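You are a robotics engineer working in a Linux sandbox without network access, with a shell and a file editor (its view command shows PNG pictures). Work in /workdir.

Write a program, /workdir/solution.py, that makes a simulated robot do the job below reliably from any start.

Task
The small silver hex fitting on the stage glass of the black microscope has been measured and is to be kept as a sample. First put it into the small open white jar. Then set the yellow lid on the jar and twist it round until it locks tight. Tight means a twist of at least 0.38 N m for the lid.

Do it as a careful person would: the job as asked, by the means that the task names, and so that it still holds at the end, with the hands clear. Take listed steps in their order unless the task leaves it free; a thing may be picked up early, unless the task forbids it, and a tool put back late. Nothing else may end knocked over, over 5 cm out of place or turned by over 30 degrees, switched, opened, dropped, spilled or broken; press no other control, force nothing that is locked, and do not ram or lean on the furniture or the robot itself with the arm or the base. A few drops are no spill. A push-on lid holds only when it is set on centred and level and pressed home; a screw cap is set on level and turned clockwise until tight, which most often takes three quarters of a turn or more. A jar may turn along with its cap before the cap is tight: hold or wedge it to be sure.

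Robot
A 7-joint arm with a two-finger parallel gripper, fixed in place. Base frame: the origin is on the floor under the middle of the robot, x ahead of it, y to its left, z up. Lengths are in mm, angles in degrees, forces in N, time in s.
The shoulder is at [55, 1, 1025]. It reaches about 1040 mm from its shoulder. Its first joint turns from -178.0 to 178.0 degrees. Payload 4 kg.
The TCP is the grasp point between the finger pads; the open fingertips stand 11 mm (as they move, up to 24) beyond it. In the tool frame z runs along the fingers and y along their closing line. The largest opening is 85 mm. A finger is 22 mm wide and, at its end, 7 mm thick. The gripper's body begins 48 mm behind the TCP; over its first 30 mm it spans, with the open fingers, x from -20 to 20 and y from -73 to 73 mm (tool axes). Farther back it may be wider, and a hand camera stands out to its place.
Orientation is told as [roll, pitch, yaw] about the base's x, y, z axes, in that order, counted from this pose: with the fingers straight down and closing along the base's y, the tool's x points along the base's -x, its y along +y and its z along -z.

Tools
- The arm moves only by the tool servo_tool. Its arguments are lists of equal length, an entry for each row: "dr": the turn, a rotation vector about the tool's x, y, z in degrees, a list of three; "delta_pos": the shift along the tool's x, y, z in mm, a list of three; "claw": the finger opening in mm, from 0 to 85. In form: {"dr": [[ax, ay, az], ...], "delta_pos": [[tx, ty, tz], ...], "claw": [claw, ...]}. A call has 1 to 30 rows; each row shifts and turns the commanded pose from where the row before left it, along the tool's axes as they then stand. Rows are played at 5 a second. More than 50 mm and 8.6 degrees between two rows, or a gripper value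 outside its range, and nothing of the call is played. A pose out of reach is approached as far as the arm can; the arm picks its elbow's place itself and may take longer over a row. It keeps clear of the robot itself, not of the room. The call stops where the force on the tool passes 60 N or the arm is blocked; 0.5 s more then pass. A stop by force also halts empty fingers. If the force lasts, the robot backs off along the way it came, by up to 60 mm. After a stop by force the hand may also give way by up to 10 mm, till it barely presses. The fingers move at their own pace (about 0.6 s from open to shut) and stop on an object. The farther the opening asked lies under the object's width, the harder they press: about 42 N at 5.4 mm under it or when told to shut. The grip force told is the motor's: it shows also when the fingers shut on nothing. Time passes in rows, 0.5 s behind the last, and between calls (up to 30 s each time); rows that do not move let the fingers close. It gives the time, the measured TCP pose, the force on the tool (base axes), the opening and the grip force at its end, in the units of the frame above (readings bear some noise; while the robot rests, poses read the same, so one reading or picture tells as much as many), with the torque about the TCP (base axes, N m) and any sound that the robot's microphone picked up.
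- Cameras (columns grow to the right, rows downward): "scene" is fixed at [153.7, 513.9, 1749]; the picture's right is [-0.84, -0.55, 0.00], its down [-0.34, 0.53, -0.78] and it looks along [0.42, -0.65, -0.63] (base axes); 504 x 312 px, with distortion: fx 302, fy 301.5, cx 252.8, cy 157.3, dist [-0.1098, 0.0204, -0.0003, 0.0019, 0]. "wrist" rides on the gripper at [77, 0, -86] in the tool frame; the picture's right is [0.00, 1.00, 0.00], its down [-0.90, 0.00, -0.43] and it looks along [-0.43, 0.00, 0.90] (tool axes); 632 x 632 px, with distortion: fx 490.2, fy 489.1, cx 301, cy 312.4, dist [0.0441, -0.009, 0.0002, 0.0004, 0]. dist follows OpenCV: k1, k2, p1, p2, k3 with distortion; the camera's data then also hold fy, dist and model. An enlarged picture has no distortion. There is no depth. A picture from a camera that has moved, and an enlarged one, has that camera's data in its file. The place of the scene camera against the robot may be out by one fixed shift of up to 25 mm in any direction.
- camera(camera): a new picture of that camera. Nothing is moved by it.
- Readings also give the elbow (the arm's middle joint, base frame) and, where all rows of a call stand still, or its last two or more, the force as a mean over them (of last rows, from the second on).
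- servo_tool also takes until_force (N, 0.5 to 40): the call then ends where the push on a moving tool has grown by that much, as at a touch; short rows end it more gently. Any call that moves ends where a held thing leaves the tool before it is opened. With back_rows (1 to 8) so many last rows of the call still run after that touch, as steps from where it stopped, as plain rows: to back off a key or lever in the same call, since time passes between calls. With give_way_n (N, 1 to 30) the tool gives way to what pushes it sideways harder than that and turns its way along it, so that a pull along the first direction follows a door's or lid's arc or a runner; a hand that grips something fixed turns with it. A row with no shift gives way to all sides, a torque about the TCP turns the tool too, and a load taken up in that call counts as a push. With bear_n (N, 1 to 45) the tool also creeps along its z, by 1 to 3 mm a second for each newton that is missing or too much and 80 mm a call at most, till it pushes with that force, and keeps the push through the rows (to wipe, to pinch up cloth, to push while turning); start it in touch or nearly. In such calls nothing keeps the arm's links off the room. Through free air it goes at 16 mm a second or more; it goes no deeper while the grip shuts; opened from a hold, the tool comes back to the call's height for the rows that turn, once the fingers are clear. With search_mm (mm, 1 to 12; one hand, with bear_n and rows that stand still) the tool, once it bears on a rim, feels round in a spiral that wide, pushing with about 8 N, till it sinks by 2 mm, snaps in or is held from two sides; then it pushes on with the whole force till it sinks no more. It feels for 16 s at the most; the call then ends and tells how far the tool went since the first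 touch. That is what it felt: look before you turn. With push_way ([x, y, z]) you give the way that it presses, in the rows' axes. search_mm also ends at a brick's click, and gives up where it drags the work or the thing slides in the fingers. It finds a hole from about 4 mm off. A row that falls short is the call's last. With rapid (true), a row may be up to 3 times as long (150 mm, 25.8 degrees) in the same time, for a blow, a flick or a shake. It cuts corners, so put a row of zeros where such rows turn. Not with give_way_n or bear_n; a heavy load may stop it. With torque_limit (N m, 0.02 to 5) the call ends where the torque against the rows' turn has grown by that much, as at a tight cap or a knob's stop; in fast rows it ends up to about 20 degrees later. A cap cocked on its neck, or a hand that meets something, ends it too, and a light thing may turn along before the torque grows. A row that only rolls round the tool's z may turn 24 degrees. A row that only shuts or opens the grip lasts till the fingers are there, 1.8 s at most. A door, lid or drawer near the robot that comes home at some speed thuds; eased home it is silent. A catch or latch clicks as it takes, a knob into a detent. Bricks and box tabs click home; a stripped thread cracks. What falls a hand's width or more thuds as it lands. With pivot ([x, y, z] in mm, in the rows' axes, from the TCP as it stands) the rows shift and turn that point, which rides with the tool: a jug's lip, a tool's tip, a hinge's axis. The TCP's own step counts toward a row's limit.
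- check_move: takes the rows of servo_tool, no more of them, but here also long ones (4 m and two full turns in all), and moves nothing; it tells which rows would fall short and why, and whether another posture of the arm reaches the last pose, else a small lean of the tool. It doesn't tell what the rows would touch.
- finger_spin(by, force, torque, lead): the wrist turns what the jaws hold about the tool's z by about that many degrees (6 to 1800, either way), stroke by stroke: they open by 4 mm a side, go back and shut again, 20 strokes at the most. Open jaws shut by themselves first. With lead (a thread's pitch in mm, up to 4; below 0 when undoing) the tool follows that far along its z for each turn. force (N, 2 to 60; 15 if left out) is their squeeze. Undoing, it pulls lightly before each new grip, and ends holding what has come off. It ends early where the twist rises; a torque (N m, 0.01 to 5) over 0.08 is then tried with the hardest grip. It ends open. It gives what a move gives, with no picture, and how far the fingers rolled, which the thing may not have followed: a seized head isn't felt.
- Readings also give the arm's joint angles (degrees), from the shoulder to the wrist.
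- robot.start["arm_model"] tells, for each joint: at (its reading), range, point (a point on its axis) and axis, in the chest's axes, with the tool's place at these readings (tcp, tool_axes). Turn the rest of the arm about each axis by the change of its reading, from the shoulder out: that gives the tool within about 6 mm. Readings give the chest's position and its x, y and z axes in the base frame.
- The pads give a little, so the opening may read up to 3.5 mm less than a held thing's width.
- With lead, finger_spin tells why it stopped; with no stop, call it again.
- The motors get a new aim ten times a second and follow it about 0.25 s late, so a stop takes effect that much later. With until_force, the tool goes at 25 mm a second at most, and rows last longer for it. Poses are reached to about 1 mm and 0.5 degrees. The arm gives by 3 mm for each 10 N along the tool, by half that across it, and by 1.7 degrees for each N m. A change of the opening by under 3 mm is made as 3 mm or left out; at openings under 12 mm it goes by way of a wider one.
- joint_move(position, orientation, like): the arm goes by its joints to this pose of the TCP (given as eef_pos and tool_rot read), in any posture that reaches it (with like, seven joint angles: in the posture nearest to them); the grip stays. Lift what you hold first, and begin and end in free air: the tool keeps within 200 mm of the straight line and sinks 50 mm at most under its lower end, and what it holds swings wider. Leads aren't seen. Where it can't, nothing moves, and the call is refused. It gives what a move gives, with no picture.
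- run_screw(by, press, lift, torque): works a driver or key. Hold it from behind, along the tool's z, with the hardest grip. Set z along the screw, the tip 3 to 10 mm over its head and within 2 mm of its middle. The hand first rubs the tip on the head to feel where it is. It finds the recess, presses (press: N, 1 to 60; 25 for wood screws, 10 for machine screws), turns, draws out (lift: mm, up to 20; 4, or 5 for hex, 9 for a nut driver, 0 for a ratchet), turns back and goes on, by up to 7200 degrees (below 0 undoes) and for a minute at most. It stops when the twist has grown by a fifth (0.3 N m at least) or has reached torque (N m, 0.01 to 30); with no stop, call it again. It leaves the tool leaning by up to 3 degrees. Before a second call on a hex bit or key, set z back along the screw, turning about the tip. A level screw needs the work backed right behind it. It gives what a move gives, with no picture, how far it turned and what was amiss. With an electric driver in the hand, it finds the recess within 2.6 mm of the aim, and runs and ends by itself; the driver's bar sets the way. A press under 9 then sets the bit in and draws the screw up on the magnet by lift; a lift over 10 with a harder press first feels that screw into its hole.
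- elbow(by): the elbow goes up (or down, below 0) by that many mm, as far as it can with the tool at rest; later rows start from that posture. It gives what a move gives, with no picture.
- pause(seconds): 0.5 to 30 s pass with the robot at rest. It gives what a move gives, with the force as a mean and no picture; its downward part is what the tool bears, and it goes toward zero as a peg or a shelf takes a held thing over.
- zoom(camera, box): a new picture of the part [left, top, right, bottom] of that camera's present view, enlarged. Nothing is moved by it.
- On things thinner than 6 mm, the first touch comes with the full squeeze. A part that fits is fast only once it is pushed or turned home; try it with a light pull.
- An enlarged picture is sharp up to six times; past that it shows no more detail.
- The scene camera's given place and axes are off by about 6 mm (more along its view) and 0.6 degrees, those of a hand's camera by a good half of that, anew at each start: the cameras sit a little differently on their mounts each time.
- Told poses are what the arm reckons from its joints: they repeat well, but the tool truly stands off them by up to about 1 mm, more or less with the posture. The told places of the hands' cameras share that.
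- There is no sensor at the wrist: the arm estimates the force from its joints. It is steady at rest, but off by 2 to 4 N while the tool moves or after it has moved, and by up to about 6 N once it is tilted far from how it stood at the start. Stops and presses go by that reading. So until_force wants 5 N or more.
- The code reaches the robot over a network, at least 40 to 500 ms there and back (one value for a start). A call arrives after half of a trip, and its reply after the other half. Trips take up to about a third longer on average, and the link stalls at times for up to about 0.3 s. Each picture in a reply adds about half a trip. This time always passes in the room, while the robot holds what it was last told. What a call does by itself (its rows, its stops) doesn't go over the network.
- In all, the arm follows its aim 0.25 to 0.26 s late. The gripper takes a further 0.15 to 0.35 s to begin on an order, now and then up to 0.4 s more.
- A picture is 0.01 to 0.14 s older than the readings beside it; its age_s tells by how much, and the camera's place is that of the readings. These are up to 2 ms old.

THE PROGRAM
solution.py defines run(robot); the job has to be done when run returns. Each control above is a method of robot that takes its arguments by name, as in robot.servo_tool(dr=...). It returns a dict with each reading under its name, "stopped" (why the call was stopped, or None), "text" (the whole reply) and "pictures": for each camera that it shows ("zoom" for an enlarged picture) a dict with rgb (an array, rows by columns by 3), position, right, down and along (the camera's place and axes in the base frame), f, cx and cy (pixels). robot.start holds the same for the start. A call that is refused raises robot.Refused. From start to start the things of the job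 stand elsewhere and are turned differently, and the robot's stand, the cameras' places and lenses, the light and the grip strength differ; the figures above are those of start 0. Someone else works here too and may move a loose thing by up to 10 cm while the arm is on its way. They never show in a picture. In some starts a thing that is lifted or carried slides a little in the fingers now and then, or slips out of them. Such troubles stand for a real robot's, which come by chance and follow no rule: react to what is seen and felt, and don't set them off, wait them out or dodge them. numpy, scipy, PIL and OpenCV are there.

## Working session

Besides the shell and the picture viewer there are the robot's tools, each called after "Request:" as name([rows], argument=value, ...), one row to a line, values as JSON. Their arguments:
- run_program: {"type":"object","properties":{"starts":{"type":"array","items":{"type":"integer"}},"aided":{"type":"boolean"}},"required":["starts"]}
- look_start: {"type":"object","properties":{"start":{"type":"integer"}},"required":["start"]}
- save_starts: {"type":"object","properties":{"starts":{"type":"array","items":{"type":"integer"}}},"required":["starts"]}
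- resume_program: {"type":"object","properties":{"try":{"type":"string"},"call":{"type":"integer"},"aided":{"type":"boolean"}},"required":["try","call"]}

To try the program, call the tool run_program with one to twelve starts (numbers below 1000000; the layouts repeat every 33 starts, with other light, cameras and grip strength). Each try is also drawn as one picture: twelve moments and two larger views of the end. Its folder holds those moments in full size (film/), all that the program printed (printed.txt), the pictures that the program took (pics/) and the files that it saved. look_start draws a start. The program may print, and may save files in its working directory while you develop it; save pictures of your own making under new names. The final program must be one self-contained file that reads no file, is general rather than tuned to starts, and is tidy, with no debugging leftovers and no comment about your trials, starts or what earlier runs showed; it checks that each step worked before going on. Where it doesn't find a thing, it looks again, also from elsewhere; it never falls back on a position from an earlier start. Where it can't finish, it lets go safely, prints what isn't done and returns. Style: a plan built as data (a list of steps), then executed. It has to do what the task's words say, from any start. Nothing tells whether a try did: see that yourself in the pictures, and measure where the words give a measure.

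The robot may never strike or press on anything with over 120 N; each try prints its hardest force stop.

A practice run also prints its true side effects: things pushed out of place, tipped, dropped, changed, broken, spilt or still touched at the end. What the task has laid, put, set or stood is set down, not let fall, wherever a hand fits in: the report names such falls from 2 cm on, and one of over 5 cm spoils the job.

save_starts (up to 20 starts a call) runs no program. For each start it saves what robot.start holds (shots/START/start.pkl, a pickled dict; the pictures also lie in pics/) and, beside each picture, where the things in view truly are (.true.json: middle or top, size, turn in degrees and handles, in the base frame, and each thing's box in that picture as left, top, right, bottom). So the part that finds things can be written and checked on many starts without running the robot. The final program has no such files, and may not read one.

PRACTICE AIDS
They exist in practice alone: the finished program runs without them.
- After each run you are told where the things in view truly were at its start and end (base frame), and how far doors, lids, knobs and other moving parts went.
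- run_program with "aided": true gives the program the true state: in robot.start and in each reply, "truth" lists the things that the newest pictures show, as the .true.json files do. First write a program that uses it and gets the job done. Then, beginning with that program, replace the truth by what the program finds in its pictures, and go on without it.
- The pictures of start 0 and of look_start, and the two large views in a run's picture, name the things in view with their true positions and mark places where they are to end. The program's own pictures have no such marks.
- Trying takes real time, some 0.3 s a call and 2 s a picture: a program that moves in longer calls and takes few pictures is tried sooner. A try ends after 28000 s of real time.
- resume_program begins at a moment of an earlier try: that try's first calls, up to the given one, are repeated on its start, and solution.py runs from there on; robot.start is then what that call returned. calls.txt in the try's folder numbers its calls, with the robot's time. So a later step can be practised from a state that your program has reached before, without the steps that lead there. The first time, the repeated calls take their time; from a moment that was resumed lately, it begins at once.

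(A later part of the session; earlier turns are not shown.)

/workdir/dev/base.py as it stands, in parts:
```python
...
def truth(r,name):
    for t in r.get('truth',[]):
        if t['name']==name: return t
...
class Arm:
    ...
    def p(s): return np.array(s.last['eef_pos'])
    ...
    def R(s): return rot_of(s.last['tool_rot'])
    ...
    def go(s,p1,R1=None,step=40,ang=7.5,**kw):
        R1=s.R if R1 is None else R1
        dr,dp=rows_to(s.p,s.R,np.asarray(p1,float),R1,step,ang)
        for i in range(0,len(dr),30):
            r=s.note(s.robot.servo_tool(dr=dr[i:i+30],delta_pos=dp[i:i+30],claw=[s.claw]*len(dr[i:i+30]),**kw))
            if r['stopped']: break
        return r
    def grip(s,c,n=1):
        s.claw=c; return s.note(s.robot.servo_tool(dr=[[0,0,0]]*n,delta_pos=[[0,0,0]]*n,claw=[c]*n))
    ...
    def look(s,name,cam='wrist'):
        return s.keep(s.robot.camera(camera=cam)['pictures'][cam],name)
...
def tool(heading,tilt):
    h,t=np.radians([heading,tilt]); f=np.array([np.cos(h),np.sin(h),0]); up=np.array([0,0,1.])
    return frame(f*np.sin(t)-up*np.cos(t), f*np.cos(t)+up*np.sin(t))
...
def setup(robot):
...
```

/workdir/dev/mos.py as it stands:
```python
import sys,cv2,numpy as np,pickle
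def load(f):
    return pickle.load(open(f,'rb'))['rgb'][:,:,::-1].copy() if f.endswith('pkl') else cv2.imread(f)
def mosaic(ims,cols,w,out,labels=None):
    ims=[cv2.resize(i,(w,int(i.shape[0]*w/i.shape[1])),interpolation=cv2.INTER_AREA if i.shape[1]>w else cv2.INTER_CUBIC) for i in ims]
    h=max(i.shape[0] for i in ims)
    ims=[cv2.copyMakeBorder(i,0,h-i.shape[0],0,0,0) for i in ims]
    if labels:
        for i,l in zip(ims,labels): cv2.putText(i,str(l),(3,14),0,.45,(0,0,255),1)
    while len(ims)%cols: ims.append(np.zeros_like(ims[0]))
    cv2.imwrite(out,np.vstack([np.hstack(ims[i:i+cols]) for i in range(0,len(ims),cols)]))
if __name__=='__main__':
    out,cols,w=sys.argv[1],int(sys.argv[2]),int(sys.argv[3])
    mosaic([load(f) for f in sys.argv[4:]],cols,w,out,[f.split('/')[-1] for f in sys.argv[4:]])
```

```bash
cd /workdir; grep -v "^t: " runs/013_start0/log.txt | grep -v "^-30" | cut -c1-260
```

```text
   jar [473.0, 155.0, 943.0] 112.0 lid 121.0 rel 9.0
30 4 {'torque_limit': 0.3} turned 30.2 z 964.8 F -0.2 Tz -0.02 -0.06 gap 62.1 None []
30 4 {'torque_limit': 0.3} turned 29.8 z 965.1 F 0.2 Tz -0.16 -0.05 gap 62.1 None []
30 4 {'torque_limit': 0.3} turned 30.1 z 965.2 F 1.2 Tz -0.1 -0.08 gap 62.1 None []
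30 4 {'torque_limit': 0.2} turned 30.0 z 965.4 F 1.2 Tz -0.08 -0.1 gap 62.1 None []
30 4 {'torque_limit': 0.2} turned 30.1 z 964.8 F 0.5 Tz 0.0 0.03 gap 62.1 None []
30 4 {'torque_limit': 0.2} turned 30.2 z 965.2 F 0.7 Tz -0.03 -0.1 gap 62.1 None []
30 4 {'torque_limit': 0.15} turned 29.9 z 965.4 F 0.8 Tz -0.12 -0.13 gap 62.1 None []
30 4 {'torque_limit': 0.15} turned 11.3 z 965.4 F 1.3 Tz -0.23 -0.19 gap 62.1 stopped in row 3: the torque grew by the amount asked; the commanded pose is now the measured one ['stopped in row 3: the torque grew by the amount asked; the commanded pose is now t
30 4 {'torque_limit': 0.15} turned 26.6 z 966.0 F 0.4 Tz -0.14 0.03 gap 62.1 stopped in row 4: the torque grew by the amount asked; the commanded pose is now the measured one ['stopped in row 4: the torque grew by the amount asked; the commanded pose is now th
30 4 {'torque_limit': 0.1} turned 16.5 z 966.4 F 0.8 Tz -0.19 0.05 gap 62.1 stopped in row 4: the torque grew by the amount asked; the commanded pose is now the measured one ['stopped in row 4: the torque grew by the amount asked; the commanded pose is now the
30 4 {'torque_limit': 0.1} turned 30.3 z 966.1 F 0.6 Tz -0.02 0.01 gap 62.1 None []
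30 4 {'torque_limit': 0.1} turned 16.9 z 966.1 F 1.0 Tz -0.13 0.12 gap 62.1 stopped in row 4: the torque grew by the amount asked; the commanded pose is now the measured one ['stopped in row 4: the torque grew by the amount asked; the commanded pose is now the
30 4 {'torque_limit': 0.05} turned 4.7 z 966.1 F -0.1 Tz 0.11 0.06 gap 62.1 stopped in row 2: the torque grew by the amount asked; the commanded pose is now the measured one ['stopped in row 2: the torque grew by the amount asked; the commanded pose is now the
30 4 {'torque_limit': 0.05} turned 9.2 z 966.0 F 1.5 Tz -0.29 -0.01 gap 62.1 stopped in row 3: the torque grew by the amount asked; the commanded pose is now the measured one ['stopped in row 3: the torque grew by the amount asked; the commanded pose is now th
30 4 {'torque_limit': 0.05} turned 12.3 z 966.1 F 0.5 Tz -0.22 -0.09 gap 62.1 stopped in row 3: the torque grew by the amount asked; the commanded pose is now the measured one ['stopped in row 3: the torque grew by the amount asked; the commanded pose is now t
   jar [474.0, 156.0, 943.0] 112.0 lid 121.0 rel 9.0
0 3 {'bear_n': 20} turned 0.0 z 983.1 F 19.5 Tz -0.22 -0.21 gap 47.1 None []
30 4 {'bear_n': 20, 'torque_limit': 0.5} turned 29.9 z 983.0 F 19.8 Tz -0.21 0.19 gap 47.1 None []
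   jar [476.0, 156.0, 943.0] 82.0 lid 91.0 rel 9.0
0 3 {'bear_n': 20} turned 0.0 z 971.6 F 18.8 Tz -0.1 -0.09 gap 46.7 None []
30 4 {'bear_n': 20, 'torque_limit': 0.4} turned 29.7 z 971.5 F 18.4 Tz -0.09 -0.1 gap 46.7 None []
   jar [479.0, 155.0, 943.0] 52.0 lid 61.0 rel 9.0
0 3 {'bear_n': 20} turned 0.0 z 972.0 F 20.1 Tz 0.03 0.03 gap 46.7 None []
30 4 {'bear_n': 20, 'torque_limit': 0.3} turned 29.9 z 972.1 F 20.1 Tz 0.03 0.09 gap 46.7 None []
   jar [481.0, 154.0, 943.0] 22.0 lid 31.0 rel 9.0
0 3 {'bear_n': 20} turned 0.0 z 971.6 F 19.7 Tz -0.1 -0.11 gap 46.7 None []
30 4 {'bear_n': 20, 'torque_limit': 0.2} turned 12.1 z 972.0 F 1.5 Tz -0.11 -0.03 gap 46.7 stopped in row 3: the torque grew by the amount asked; the commanded pose is now the measured one ['stopped in row 3: the torque grew by the amount asked; the commanded 
   jar [483.0, 154.0, 943.0] 10.0 lid 19.0 rel 9.0
0 3 {'bear_n': 35} turned 0.0 z 982.2 F 31.4 Tz -0.17 -0.16 gap 46.7 None []
30 4 {'bear_n': 35, 'torque_limit': 0.5} turned 29.6 z 981.9 F 35.2 Tz -0.16 -0.05 gap 46.7 None []
   jar [488.0, 156.0, 943.0] -18.0 lid -10.0 rel 8.0
0 3 {'bear_n': 35} turned 0.0 z 966.8 F 32.7 Tz -0.05 -0.08 gap 48.3 None []
30 4 {'bear_n': 35, 'torque_limit': 0.4} turned 29.5 z 966.5 F 35.3 Tz -0.08 0.04 gap 48.3 None []
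   jar [494.0, 153.0, 943.0] -45.0 lid -37.0 rel 8.0
0 3 {'bear_n': 35} turned 0.0 z 960.1 F 31.3 Tz 0.0 0.04 gap 53.1 None []
30 4 {'bear_n': 35, 'torque_limit': 0.3} turned 29.6 z 959.9 F 34.4 Tz 0.04 0.14 gap 53.1 None []
   jar [497.0, 154.0, 943.0] -75.0 lid -67.0 rel 8.0
0 3 {'bear_n': 35} turned 0.0 z 963.2 F 33.4 Tz -0.18 -0.24 gap 51.3 None []
30 4 {'bear_n': 35, 'torque_limit': 0.2} turned 5.8 z 966.0 F 6.4 Tz -0.24 -0.22 gap 49.2 stopped in row 3: the torque grew by the amount asked; the commanded pose is now the measured one ['stopped in row 3: the torque grew by the amount asked; the commanded p
   jar [500.0, 150.0, 943.0] -81.0 lid -73.0 rel 8.0
0 3 {'bear_n': 45} turned 0.0 z 979.0 F 30.9 Tz -0.27 -0.29 gap 46.7 None []
30 4 {'bear_n': 45, 'torque_limit': 0.5} turned 26.0 z 978.7 F 2.9 Tz -0.29 -0.03 gap 46.7 stopped in row 4: the torque grew by the amount asked; the commanded pose is now the measured one ['stopped in row 4: the torque grew by the amount asked; the commanded 
   jar [506.0, 152.0, 943.0] -105.0 lid -99.0 rel 6.0
0 3 {'bear_n': 45} turned 0.0 z 982.9 F 32.0 Tz 0.03 -0.02 gap 46.5 None []
30 4 {'bear_n': 45, 'torque_limit': 0.4} turned 29.6 z 982.2 F 43.5 Tz -0.02 0.16 gap 46.7 None []
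   jar [514.0, 154.0, 943.0] -135.0 lid -129.0 rel 6.0
0 3 {'bear_n': 45} turned -0.2 z 952.0 F 23.6 Tz -0.04 0.0 gap 53.6 None []
30 4 {'bear_n': 45, 'torque_limit': 0.3} turned 29.5 z 940.6 F 4.4 Tz 0.0 0.01 gap 53.6 stopped in row 4: the torque grew by the amount asked; the commanded pose is now the measured one ['stopped in row 4: the torque grew by the amount asked; the commanded pos
   jar [517.0, 151.0, 943.0] -165.0 lid -159.0 rel 6.0
0 3 {'bear_n': 45} turned 0.0 z 982.9 F 29.5 Tz 0.07 0.03 gap 46.7 None []
30 4 {'bear_n': 45, 'torque_limit': 0.2} turned 8.0 z 981.9 F 0.3 Tz 0.03 -0.11 gap 46.7 stopped in row 3: the torque grew by the amount asked; the commanded pose is now the measured one ['stopped in row 3: the torque grew by the amount asked; the commanded po
   jar [521.0, 152.0, 943.0] -170.0 lid -165.0 rel 5.0
```

```bash
cd /workdir; cat > dev/e9.py <<'E'
def run(robot):
    a,jm,tr=setup(robot); a.claw=0
    def turn(d,n,claw=0,dz=0,**kw):
        r=a.last=robot.servo_tool(dr=[[0,0,d/n]]*n,delta_pos=[[0,0,dz/n]]*n,claw=[claw]*n,**kw); return r
    def rel():
        r=robot.camera(camera='scene'); j=truth(r,'yellow-lidded specimen jar'); l=truth(r,'lid')
        if j and l: print('#   jar',j['centre'],j['yaw'],'lid',l['yaw'],'rel',(l['yaw']-j['yaw']+180)%360-180); return np.array(l['centre'])
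    def unload():
        F=a.last['wrist_force'][2]
        if F>4: turn(0,2,dz=-0.3*F)
    unload(); c=rel(); a.grip(62)
    for N in (0,20,40):
        a.go([c[0],c[1],982],tool(0,0)); a.go([c[0],c[1],982],tool(0,0))
        if N: a.grip(0)
        lim=0.13+N*0.007; hist=[]
        for i in range(30):
            if N: turn(0,7,bear_n=N)
            F=a.last['wrist_force'][2]
            r=turn(24,4,0 if N else 62,torque_limit=lim,**({'bear_n':N} if N else {})); hit=bool(r['stopped'])
            hist.append((round(lim,2),int(hit),round(F),round(r['ft_torque'][2],2),round(r['eef_pos'][2]))); lim=max(0.03,lim+(0.03 if hit else -0.03))
            unload(); a.claw=0 if N else 62
            a.go([c[0],c[1],a.p[2]],tool(0,0))
            if N and a.p[2]<979.5: a.grip(62); a.go([c[0],c[1],982],tool(0,0)); a.grip(0)
        print('#',N,'mean',np.mean([h[0] for h in hist[4:]]),hist); rel(); a.grip(62)
    a.go([c[0],c[1],982],tool(0,0)); a.grip(0); turn(0,7,bear_n=30)
    for d in (3,3,3,3,-3,-3,-3,-3,-3,-3,-3,-3,3,3,3,3):
        r=robot.servo_tool(dr=[[0,0,0]],delta_pos=[[0,d,0]],claw=[0],bear_n=30); a.last=r; print('# drag',d,r['eef_pos'],r['wrist_force'])
    unload(); a.grip(62); rel()
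E
cat dev/base.py dev/e9.py > solution.py
```

```text
(no output)
```

Request:
resume_program(try="runs/011_start0", call=64, aided=true)

```text
start 0: the program ran to its end; ended at 562 s after 351 calls; force stops 0; side effects: none; picture: runs/014_start0/film.png
truly, at the start (base frame, mm): hex fitting middle [668.0, -235.0, 1155.0], turned 179.0 degrees; yellow-lidded specimen jar middle [479.0, 144.0, 943.0], turned 160.0 degrees; measuring microscope lamp dial middle [541.0, -90.0, 978.0], turned to 180.0 degrees (shut 0.0, open 180.0); lid middle [550.0, 220.0, 921.0], turned -90.0 degrees; measuring microscope stage middle [690.0, -201.0, 1114.0], slid to 0.0 (shut -20.0, open 20.0); measuring microscope cross slide middle [689.0, -200.0, 1062.0], slid to 0.0 (shut -20.0, open 20.0)
truly, at the end (base frame, mm): yellow-lidded specimen jar middle [519.0, 164.0, 943.0], turned -151.0 degrees; lid middle [519.0, 164.0, 968.0], turned -145.0 degrees; third counter unit shallow drawer middle [630.0, 155.0, 766.0], slid to 0.0 (shut 0.0, open 394.0); micrometer case middle [650.0, 420.0, 926.0], turned -90.0 degrees; outside micrometer middle [650.0, 415.0, 935.0], turned -90.0 degrees; instrument case middle [850.0, 340.0, 927.0], turned -93.0 degrees; instrument case middle [900.0, 140.0, 944.0], turned -90.0 degrees; measuring microscope cross slide middle [689.0, -200.0, 1062.0], slid to 0.0 (shut -20.0, open 20.0); third counter unit medium drawer middle [621.0, 155.0, 522.0], slid to 0.0 (shut 0.0, open 394.0); measuring microscope front feed screw middle [524.0, -263.0, 1062.0], turned to 0.0 degrees (shut -3600.0, open 3600.0)
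truly, parts that move: measuring microscope lamp dial turns from 0 (shut) to 180 (open) degrees: 180 at the start, 180 to 180 on the way, 180 at the end; measuring microscope stage slides from -20 (shut) to 20 (open) mm: 0 at the start, 0 to 0 on the way, 0 at the end; measuring microscope cross slide slides from -20 (shut) to 20 (open) mm: 0 at the start, 0 to 0 on the way, 0 at the end; third counter unit shallow drawer slides from 0 (shut) to 394 (open) mm: 0 at the start, 0 to 0 on the way, 0 at the end; measuring microscope front feed screw turns from -3600 (shut) to 3600 (open) degrees: 0 at the start, 0 to 0 on the way, 0 at the end; third counter unit medium drawer slides from 0 (shut) to 394 (open) mm: 0 at the start, 0 to 0 on the way, 0 at the end
```

```bash
cd /workdir; grep "^#" runs/014_start0/log.txt | sed 's/, /,/g' | cut -c1-900
```

```text
#   jar [472.0,156.0,943.0] 112.0 lid 121.0 rel 9.0
# 0 mean 0.10346153846153847 [(0.13,0,0,-0.07,982),(0.1,0,1,-0.1,982),(0.07,1,0,-0.12,982),(0.1,1,0,0.0,982),(0.13,0,1,-0.1,982),(0.1,1,0,-0.12,982),(0.13,0,0,-0.05,982),(0.1,0,2,-0.37,982),(0.07,0,0,-0.08,982),(0.04,1,0,0.04,982),(0.07,0,2,0.03,982),(0.04,1,1,-0.01,982),(0.07,1,1,0.09,982),(0.1,0,1,-0.02,983),(0.07,1,1,-0.11,983),(0.1,0,2,-0.12,983),(0.07,1,1,-0.17,983),(0.1,1,1,0.03,982),(0.13,1,1,0.1,982),(0.16,1,0,-0.16,982),(0.19,0,0,-0.06,982),(0.16,0,1,-0.01,982),(0.13,0,1,-0.01,982),(0.1,0,0,-0.16,982),(0.07,1,1,0.1,983),(0.1,1,0,-0.15,982),(0.13,0,2,-0.04,982),(0.1,1,1,-0.04,982),(0.13,0,1,-0.1,982),(0.1,1,0,0.03,982)]
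#   jar [472.0,155.0,943.0] 112.0 lid 121.0 rel 9.0
# 20 mean 0.15807692307692306 [(0.27,0,20,0.03,982),(0.24,0,20,0.11,982),(0.21,1,20,-0.12,982),(0.24,0,19,-0.13,982),(0.21,1,21,0.03,982),(0.24,0,20,0.03,982),(0.21,0,21,0.0,982),(0.18,0,21,-0.09,982),(0.15,1,20,-0.02,982),(0.18,1,20,-0.01,982),(0.21,0,20,0.04,982),(0.18,0,19,-0.1,982),(0.15,1,19,-0.17,982),(0.18,1,19,-0.03,982),(0.21,0,20,-0.02,982),(0.18,1,21,0.0,982),(0.21,0,19,-0.05,982),(0.18,0,19,-0.13,982),(0.15,0,20,-0.05,982),(0.12,1,21,-0.08,982),(0.15,0,20,-0.13,982),(0.12,0,20,0.03,982),(0.09,1,19,0.02,982),(0.12,0,20,-0.07,982),(0.09,0,20,-0.05,982),(0.06,1,20,-0.07,982),(0.09,1,21,-0.01,982),(0.12,1,19,-0.19,982),(0.15,1,19,-0.02,982),(0.18,0,18,-0.01,982)]
#   jar [472.0,156.0,943.0] 112.0 lid 121.0 rel 9.0
# 40 mean 0.3326923076923076 [(0.41,1,39,0.0,982),(0.44,0,40,0.17,981),(0.41,0,40,0.1,981),(0.38,0,39,0.02,981),(0.35,1,41,-0.04,981),(0.38,0,40,0.06,980),(0.35,1,40,-0.09,981),(0.38,0,40,-0.06,980),(0.35,0,39,0.1,979),(0.32,1,40,-0.02,972),(0.35,0,39,0.29,981),(0.32,1,40,-0.1,981),(0.35,0,40,0.01,980),(0.32,0,40,0.04,979),(0.29,0,39,0.09,970),(0.26,1,41,-0.03,970),(0.29,1,40,-0.18,982),(0.32,1,39,-0.13,982),(0.35,0,40,0.19,981),(0.32,1,40,-0.01,981),(0.35,0,40,-0.03,980),(0.32,1,40,0.07,981),(0.35,0,39,0.08,979),(0.32,1,40,-0.05,970),(0.35,1,40,-0.21,980),(0.38,0,39,-0.07,979),(0.35,0,40,0.13,970),(0.32,0,18,0.09,938),(0.29,1,15,-0.12,938),(0.32,0,2,0.22,938)]
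#   jar [519.0,164.0,943.0] -151.0 lid -145.0 rel 6.0
# drag 3 [472.7,154.9,938.6] [-0.1,2.2,7.0]
# drag 3 [472.7,154.7,938.6] [-3.0,4.7,17.6]
# drag 3 [472.7,154.6,938.5] [-4.6,9.4,26.2]
# drag 3 [472.7,154.4,938.5] [-5.5,12.6,27.9]
# drag -3 [472.7,154.5,938.5] [-5.6,9.2,29.9]
# drag -3 [472.7,154.5,938.5] [-6.5,3.9,31.5]
# drag -3 [472.7,154.6,938.5] [-7.6,-0.2,31.5]
# drag -3 [472.7,154.7,938.5] [-6.2,-4.2,30.0]
# drag -3 [472.7,154.9,938.5] [-7.9,-8.0,30.8]
# drag -3 [472.7,155.0,938.5] [-6.8,-12.2,30.9]
# drag -3 [473.4,156.9,938.2] [-7.1,-15.8,30.3]
# drag -3 [474.3,159.6,938.3] [-4.5,-15.4,33.2]
# drag 3 [474.5,159.8,938.2] [-3.9,-10.7,29.1]
# drag 3 [474.4,159.7,938.3] [-2.2,-6.4,28.2]
# drag 3 [474.4,159.6,938.3] [-3.9,-2.2,29.8]
# drag 3 [474.4,159.5,938.3] [-2.4,1.9,29.1]
#   jar [519.0,164.0,943.0] -151.0 lid -145.0 rel 6.0
```

```bash
cd /workdir; cat > dev/e10.py <<'E'
def run(robot):
    a,jm,tr=setup(robot); a.claw=0
    def turn(d,n,dz=0,**kw):
        r=a.last=robot.servo_tool(dr=[[0,0,d/n]]*n,delta_pos=[[0,0,dz/n]]*n,claw=[a.claw]*n,**kw); return r
    def rel():
        r=robot.camera(camera='scene'); j=truth(r,'yellow-lidded specimen jar'); l=truth(r,'lid')
        if j and l: print('#   jar',j['centre'],j['yaw'],j['tilt'],'lid',l['yaw'],'rel',(l['yaw']-j['yaw']+180)%360-180); return np.array(l['centre'])
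    def unload():
        F=a.last['wrist_force'][2]
        if F>4: turn(0,2,dz=-0.3*F)
    unload(); c=rel(); a.grip(62)
    a.go([c[0],c[1],982],tool(0,0)); a.go([c[0],c[1],982],tool(0,0)); a.grip(0); turn(0,7,bear_n=25)
    for d in (4,4,4,-4,-4,-4,-4,-4,-4,4,4,4,4):
        r=robot.servo_tool(dr=[[0,0,0]],delta_pos=[[0,d,0]],claw=[0],bear_n=25); a.last=r; print('# drag',d,r['eef_pos'],r['wrist_force'],r['ft_torque'])
    unload(); a.grip(62); c=rel()
    a.go([c[0],c[1],1015],tool(0,0)); a.grip(30); a.go([c[0],c[1],1005],tool(0,0)); a.go([c[0],c[1],1005],tool(0,0))
    a.go([c[0],c[1],990],tool(0,0),step=2,until_force=6); print('# touch',a.last['eef_pos'],a.last['wrist_force'])
    for N in (30,45,55):
        for i in range(3):
            r=turn(0,3,dz=0.3*(N-a.last['wrist_force'][2])); print('# load',r['eef_pos'],r['wrist_force'],r['finger_gap'],r['stopped'])
        r=turn(24,4); print('# turn',r['eef_pos'],r['tool_rot'],r['wrist_force'],r['ft_torque'],r['finger_gap'],r['stopped']); rel()
    unload(); a.go(a.p+[0,0,30]); rel()
E
cat dev/base.py dev/e10.py > solution.py
```

```text
(no output)
```

Request:
resume_program(try="runs/011_start0", call=64, aided=true)

```text
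start 0: the program ran to its end; ended at 124 s after 46 calls; force stops 0; side effects: none; picture: runs/015_start0/film.png
truly, at the start (base frame, mm): hex fitting middle [668.0, -235.0, 1155.0], turned 179.0 degrees; yellow-lidded specimen jar middle [479.0, 144.0, 943.0], turned 160.0 degrees; measuring microscope lamp dial middle [541.0, -90.0, 978.0], turned to 180.0 degrees (shut 0.0, open 180.0); lid middle [550.0, 220.0, 921.0], turned -90.0 degrees; measuring microscope stage middle [690.0, -201.0, 1114.0], slid to 0.0 (shut -20.0, open 20.0); measuring microscope cross slide middle [689.0, -200.0, 1062.0], slid to 0.0 (shut -20.0, open 20.0)
truly, at the end (base frame, mm): yellow-lidded specimen jar middle [472.0, 153.0, 943.0], turned 48.0 degrees; lid middle [472.0, 153.0, 968.0], turned 51.0 degrees; measuring microscope lamp dial middle [541.0, -90.0, 978.0], turned to 180.0 degrees (shut 0.0, open 180.0); third counter unit shallow drawer middle [630.0, 155.0, 766.0], slid to 0.0 (shut 0.0, open 394.0); micrometer case middle [650.0, 420.0, 926.0], turned -90.0 degrees; outside micrometer middle [650.0, 415.0, 935.0], turned -90.0 degrees; measuring microscope cross slide middle [689.0, -200.0, 1062.0], slid to 0.0 (shut -20.0, open 20.0); measuring microscope stage middle [690.0, -201.0, 1114.0], slid to 0.0 (shut -20.0, open 20.0); instrument case middle [850.0, 340.0, 927.0], turned -93.0 degrees; instrument case middle [900.0, 140.0, 944.0], turned -90.0 degrees
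truly, parts that move: measuring microscope lamp dial turns from 0 (shut) to 180 (open) degrees: 180 at the start, 180 to 180 on the way, 180 at the end; measuring microscope stage slides from -20 (shut) to 20 (open) mm: 0 at the start, 0 to 0 on the way, 0 at the end; measuring microscope cross slide slides from -20 (shut) to 20 (open) mm: 0 at the start, 0 to 0 on the way, 0 at the end; third counter unit shallow drawer slides from 0 (shut) to 394 (open) mm: 0 at the start, 0 to 0 on the way, 0 at the end; measuring microscope front feed screw turns from -3600 (shut) to 3600 (open) degrees: 0 at the start, 0 to 0 on the way, 0 at the end
```

```bash
cd /workdir; grep "^#" runs/015_start0/log.txt | sed 's/, /,/g' | cut -c1-300
```

```text
#   jar [472.0,156.0,943.0] 112.0 0 lid 121.0 rel 9.0
# drag 4 [472.4,155.2,981.7] [-3.5,2.5,25.5] [0.03,-0.03,-0.12]
# drag 4 [472.6,153.5,981.8] [-2.4,6.5,23.8] [0.02,-0.07,-0.06]
# drag 4 [473.4,149.3,981.8] [-2.0,6.2,23.8] [0.08,-0.15,-0.13]
# drag -4 [473.4,149.6,981.7] [-1.4,1.6,26.1] [-0.06,-0.09,-0.09]
# drag -4 [473.6,150.2,981.6] [-0.7,-4.5,26.1] [0.0,-0.04,-0.1]
# drag -4 [474.0,153.0,981.7] [-1.4,-6.4,25.7] [0.02,-0.23,-0.05]
# drag -4 [474.1,156.5,981.5] [-1.4,-7.1,23.7] [-0.11,-0.33,0.04]
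# drag -4 [474.5,160.3,981.6] [-1.6,-6.6,25.2] [-0.23,-0.15,0.04]
# drag -4 [474.4,165.3,981.6] [0.9,-5.7,24.6] [-0.18,0.06,0.0]
# drag 4 [474.4,165.0,981.6] [-0.1,-1.0,24.3] [0.09,-0.02,-0.02]
# drag 4 [474.5,164.1,981.9] [0.5,3.0,23.6] [0.36,-0.05,-0.05]
# drag 4 [474.1,161.0,981.8] [0.9,6.3,25.6] [0.13,0.08,-0.16]
# drag 4 [474.0,157.5,981.8] [1.1,6.1,25.3] [0.22,0.26,-0.23]
#   jar [473.0,153.0,943.0] 112.0 0 lid 121.0 rel 9.0
# touch [472.9,153.2,999.6] [-0.8,-1.7,2.2]
# load [473.3,153.2,999.1] [-2.8,-2.1,15.6] 30.4 None
# load [473.5,152.9,998.8] [-3.0,-1.9,22.9] 30.8 None
# load [473.9,152.8,998.7] [-3.6,-2.2,26.4] 30.8 None
# turn [475.4,153.5,998.8] [-0.8,0.5,156.3] [-1.7,-1.7,24.1] [-0.13,-0.13,0.05] 30.8 None
#   jar [476.0,154.0,943.0] 89.0 0 lid 97.0 rel 8.0
# load [475.5,153.7,998.8] [-2.0,-1.7,36.6] 29.7 None
# load [475.8,153.8,998.8] [-3.1,-2.4,41.4] 29.7 None
# load [476.3,153.8,998.5] [-3.3,-2.6,43.1] 29.7 None
# turn [478.0,152.9,998.5] [-1.0,0.4,132.5] [0.9,-3.9,41.1] [-0.03,0.11,0.01] 29.2 None
#   jar [479.0,153.0,943.0] 68.0 0 lid 74.0 rel 6.0
# load [478.1,153.1,998.5] [-0.8,-4.1,48.0] 29.2 None
# load [478.2,153.3,998.4] [-1.1,-4.0,51.5] 29.7 None
# load [478.1,153.4,998.3] [-0.5,-3.5,53.1] 29.9 None
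# turn [481.3,153.8,994.2] [-2.5,-0.2,107.9] [4.0,-1.3,44.7] [-0.03,-0.24,0.03] 36.1 None
#   jar [480.0,154.0,943.0] 48.0 0 lid 51.0 rel 3.0
#   jar [472.0,153.0,943.0] 48.0 0 lid 51.0 rel 3.0
```

```bash
cd /workdir; cat >> dev/base.py <<'E'
def extra(a,robot):
    def turn(d,n,dz=0,**kw):
        r=a.last=robot.servo_tool(dr=[[0,0,d/n]]*n,delta_pos=[[0,0,dz/n]]*n,claw=[a.claw]*n,**kw); return r
    def rel():
        r=robot.camera(camera='scene'); j=truth(r,'yellow-lidded specimen jar'); l=truth(r,'lid')
        if j and l: print('#   jar',j['centre'],j['yaw'],j['tilt'],'lid',l['centre'],l['yaw'],'rel',(l['yaw']-j['yaw']+180)%360-180); return np.array(l['centre'])
    def unload():
        F=a.R.T@a.last['wrist_force']
        if np.linalg.norm(F)>4: a.last=robot.servo_tool(dr=[[0,0,0]]*2,delta_pos=[(F*[.075,.075,.15]).tolist()]*2,claw=[a.claw]*2)
    return turn,rel,unload
E
cat > dev/e11.py <<'E'
def run(robot):
    a,jm,tr=setup(robot); a.claw=0; turn,rel,unload=extra(a,robot)
    unload(); c=rel(); a.grip(62)
    a.go([c[0],c[1],1080],tool(0,0))
    a.go([560,200,1060],tool(-60,40)); a.go([580,90,960],tool(-90,75)); a.look('w1')
    a.go([600,70,960],tool(-90,85)); a.look('w2'); a.go([540,50,1000],tool(-60,60)); a.look('w3'); a.go([560,200,1060],tool(-60,40))
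    a.go([c[0],c[1],1080],tool(0,0))
    a.go([c[0],c[1],982],tool(0,0)); a.go([c[0],c[1],982],tool(0,0)); a.grip(0)
    def drag(name,x,y,z):
        a.go([a.p[0],a.p[1],max(a.p[2]+30,z+100)],tool(0,0)); a.go([x,y,a.p[2]],tool(0,0)); a.go([x,y,z+80],tool(0,0))
        a.go([x,y,z+45],tool(0,0),step=3,until_force=6); turn(0,7,bear_n=25); out=[]
        for d in (4,4,4,-4,-4,-4,-4,-4,4,4,4,4):
            r=robot.servo_tool(dr=[[0,0,0]],delta_pos=[[d,0,0]],claw=[0],bear_n=25); a.last=r; out.append((r['eef_pos'][0],round(r['wrist_force'][0]/r['wrist_force'][2],2)))
        print('#',name,a.p,out); unload(); rel()
    a.go([500,150,1230],tool(0,0))
    drag('stage',620,-30,1140)
    a.go([500,150,1230],tool(0,0))
    drag('tray',610,335,925); a.look('w4')
    drag('counter',500,150,914); a.grip(62)
E
cat dev/base.py dev/e11.py > solution.py
```

```text
(no output)
```

Request:
resume_program(try="runs/011_start0", call=64, aided=true)

```text
start 0: the program ran to its end; ended at 164 s after 78 calls; force stops 0; side effects: none; picture: runs/016_start0/film.png
truly, at the start (base frame, mm): hex fitting middle [668.0, -235.0, 1155.0], turned 179.0 degrees; yellow-lidded specimen jar middle [479.0, 144.0, 943.0], turned 160.0 degrees; measuring microscope lamp dial middle [541.0, -90.0, 978.0], turned to 180.0 degrees (shut 0.0, open 180.0); lid middle [550.0, 220.0, 921.0], turned -90.0 degrees; measuring microscope stage middle [690.0, -201.0, 1114.0], slid to 0.0 (shut -20.0, open 20.0); measuring microscope cross slide middle [689.0, -200.0, 1062.0], slid to 0.0 (shut -20.0, open 20.0)
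truly, at the end (base frame, mm): yellow-lidded specimen jar middle [507.0, 151.0, 943.0], turned 112.0 degrees; lid middle [507.0, 151.0, 968.0], turned 121.0 degrees; measuring microscope lamp dial middle [541.0, -90.0, 978.0], turned to 180.0 degrees (shut 0.0, open 180.0); third counter unit shallow drawer middle [630.0, 155.0, 766.0], slid to 0.0 (shut 0.0, open 394.0); micrometer case middle [635.0, 416.0, 926.0], turned -92.0 degrees; outside micrometer middle [636.0, 411.0, 935.0], turned -91.0 degrees; instrument case middle [900.0, 140.0, 944.0], turned -90.0 degrees; instrument case middle [850.0, 340.0, 927.0], turned -93.0 degrees; measuring microscope cross slide middle [689.0, -200.0, 1062.0], slid to 0.0 (shut -20.0, open 20.0); measuring microscope stage middle [690.0, -201.0, 1114.0], slid to 0.0 (shut -20.0, open 20.0); measuring microscope front feed screw middle [524.0, -263.0, 1062.0], turned to 0.0 degrees (shut -3600.0, open 3600.0)
truly, parts that move: measuring microscope lamp dial turns from 0 (shut) to 180 (open) degrees: 180 at the start, 180 to 180 on the way, 180 at the end; measuring microscope stage slides from -20 (shut) to 20 (open) mm: 0 at the start, 0 to 0 on the way, 0 at the end; measuring microscope cross slide slides from -20 (shut) to 20 (open) mm: 0 at the start, 0 to 0 on the way, 0 at the end; third counter unit shallow drawer slides from 0 (shut) to 394 (open) mm: 0 at the start, 0 to 0 on the way, 0 at the end; measuring microscope front feed screw turns from -3600 (shut) to 3600 (open) degrees: 0 at the start, 0 to 0 on the way, 0 at the end; third counter unit medium drawer slides from 0 (shut) to 394 (open) mm: 0 at the start, 0 to 0 on the way, 0 at the end; fourth counter unit shallow drawer slides from 0 (shut) to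 394 (open) mm: 0 at the start, 0 to 0 on the way, 0 at the end; measuring microscope head slides from 0 (shut) to 40 (open) mm: 10 at the start, 10 to 10 on the way, 10 at the end
```

```bash
cd /workdir; grep -E "^#|stopped|reach" runs/016_start0/log.txt | sed 's/, /,/g' | cut -c1-300; python3 dev/mos.py pics/m.png 4 480 runs/016_start0/w[1-4].pkl
```

```text
#   jar [473.0,155.0,943.0] 112.0 0 lid [472.0,155.0,968.0] 121.0 rel 9.0
t: 101.4 | eef_pos: [500.0,149.4,1238.6] | tool_rot: [-0.2,0.0,-180.0] | wrist_force: [0.8,-1.2,-0.3] | ft_torque: [0.11,-0.04,-0.11] | finger_gap: 47.1 | finger_force: 41.6 | joint angles: [18.2,26.1,-0.7,36.3,0.1,117.5,-18.7] | elbow: [238.2,53.1,1403.0] | out of reach,approached as far as the arm
t: 102.1 | eef_pos: [513.6,128.3,1238.5] | tool_rot: [-0.4,0.6,179.7] | wrist_force: [0.2,-1.3,0.0] | ft_torque: [0.1,0.2,-0.1] | finger_gap: 47.1 | finger_force: 42.3 | joint angles: [14.0,27.0,-3.8,35.0,1.7,117.3,-16.9] | elbow: [246.0,41.0,1400.1] | out of reach,approached as far as the arm can: 
t: 103.3 | eef_pos: [534.2,95.2,1235.2] | tool_rot: [-0.2,1.2,179.7] | wrist_force: [0.6,-0.2,-0.4] | ft_torque: [-0.34,-0.03,-0.09] | finger_gap: 47.1 | finger_force: 42.4 | joint angles: [8.4,28.8,-8.0,32.7,4.5,117.4,-13.6] | elbow: [261.0,24.0,1393.8] | out of reach,approached as far as the arm c
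t: 111.4 | eef_pos: [585.1,21.2,1208.4] | tool_rot: [0.1,0.7,-180.0] | wrist_force: [-0.2,-2.2,5.5] | ft_torque: [-0.07,-0.09,0.04] | finger_gap: 47.1 | finger_force: 41.9 | joint angles: [1.5,36.1,-3.1,24.9,2.2,118.4,-2.8] | elbow: [308.1,1.0,1364.9] | joints allow a turn about the tool's z of: [17
# stage [ 587.9   23.2 1207.6] [(585.0,-0.33),(588.6,-0.29),(592.3,-0.24),(591.6,0.1),(589.3,0.25),(585.6,0.27),(582.3,0.44),(578.3,0.27),(578.5,-0.01),(580.5,-0.2),(584.8,-0.24),(587.9,-0.19)]
#   jar [591.0,23.0,1169.0] 112.0 1 lid [591.0,23.0,1194.0] 121.0 rel 9.0
t: 126.1 | eef_pos: [500.1,148.8,1245.0] | tool_rot: [-0.5,0.9,179.9] | wrist_force: [-0.4,-1.1,0.5] | ft_torque: [0.07,-0.05,0.01] | finger_gap: 47.1 | finger_force: 41.8 | joint angles: [22.1,25.6,9.3,35.9,-4.8,117.7,-16.1] | elbow: [231.1,64.0,1404.2] | out of reach,approached as far as the arm c
t: 126.9 | eef_pos: [506.3,158.7,1246.7] | tool_rot: [-1.0,1.7,179.9] | wrist_force: [0.6,-0.8,0.0] | ft_torque: [-0.04,-0.02,-0.04] | finger_gap: 47.1 | finger_force: 41.8 | joint angles: [22.6,26.7,9.1,33.7,-5.2,117.8,-17.1] | elbow: [237.9,68.2,1400.0] | out of reach,approached as far as the arm 
t: 130.4 | eef_pos: [611.4,334.6,1004.9] | tool_rot: [-0.3,0.6,179.8] | wrist_force: [1.0,-1.1,0.5] | ft_torque: [-0.03,0.07,0.06] | finger_gap: 47.1 | finger_force: 41.9 | joint angles: [33.2,51.1,7.5,34.2,-5.8,94.2,-29.2] | elbow: [336.9,175.0,1288.0] | joints allow a turn about the tool's z of: [
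# tray [617.7 336.8 992.7] [(613.9,-0.23),(617.8,-0.23),(621.3,-0.2),(620.5,0.0),(616.5,-0.01),(613.5,0.04),(612.2,0.29),(609.1,0.28),(609.5,0.02),(610.3,-0.13),(614.6,-0.21),(617.7,-0.21)]
#   jar [618.0,338.0,955.0] 113.0 1 lid [619.0,337.0,980.0] 122.0 rel 9.0
t: 149.7 | eef_pos: [499.9,150.5,981.5] | tool_rot: [-0.4,0.2,179.6] | wrist_force: [-0.3,-0.2,2.0] | ft_torque: [-0.03,0.06,0.11] | finger_gap: 47.1 | finger_force: 41.1 | joint angles: [23.3,24.0,7.0,88.1,-3.4,67.8,-16.0] | elbow: [220.0,63.0,1409.1] | joints allow a turn about the tool's z of: [2
# counter [508.  151.  980.7] [(503.7,-0.22),(506.7,-0.22),(510.8,-0.23),(510.3,0.05),(509.6,0.25),(506.0,0.22),(503.2,0.25),(498.5,0.24),(499.0,0.02),(499.8,-0.2),(503.1,-0.26),(508.0,-0.22)]
#   jar [508.0,151.0,943.0] 113.0 1 lid [508.0,151.0,968.0] 121.0 rel 8.0
```

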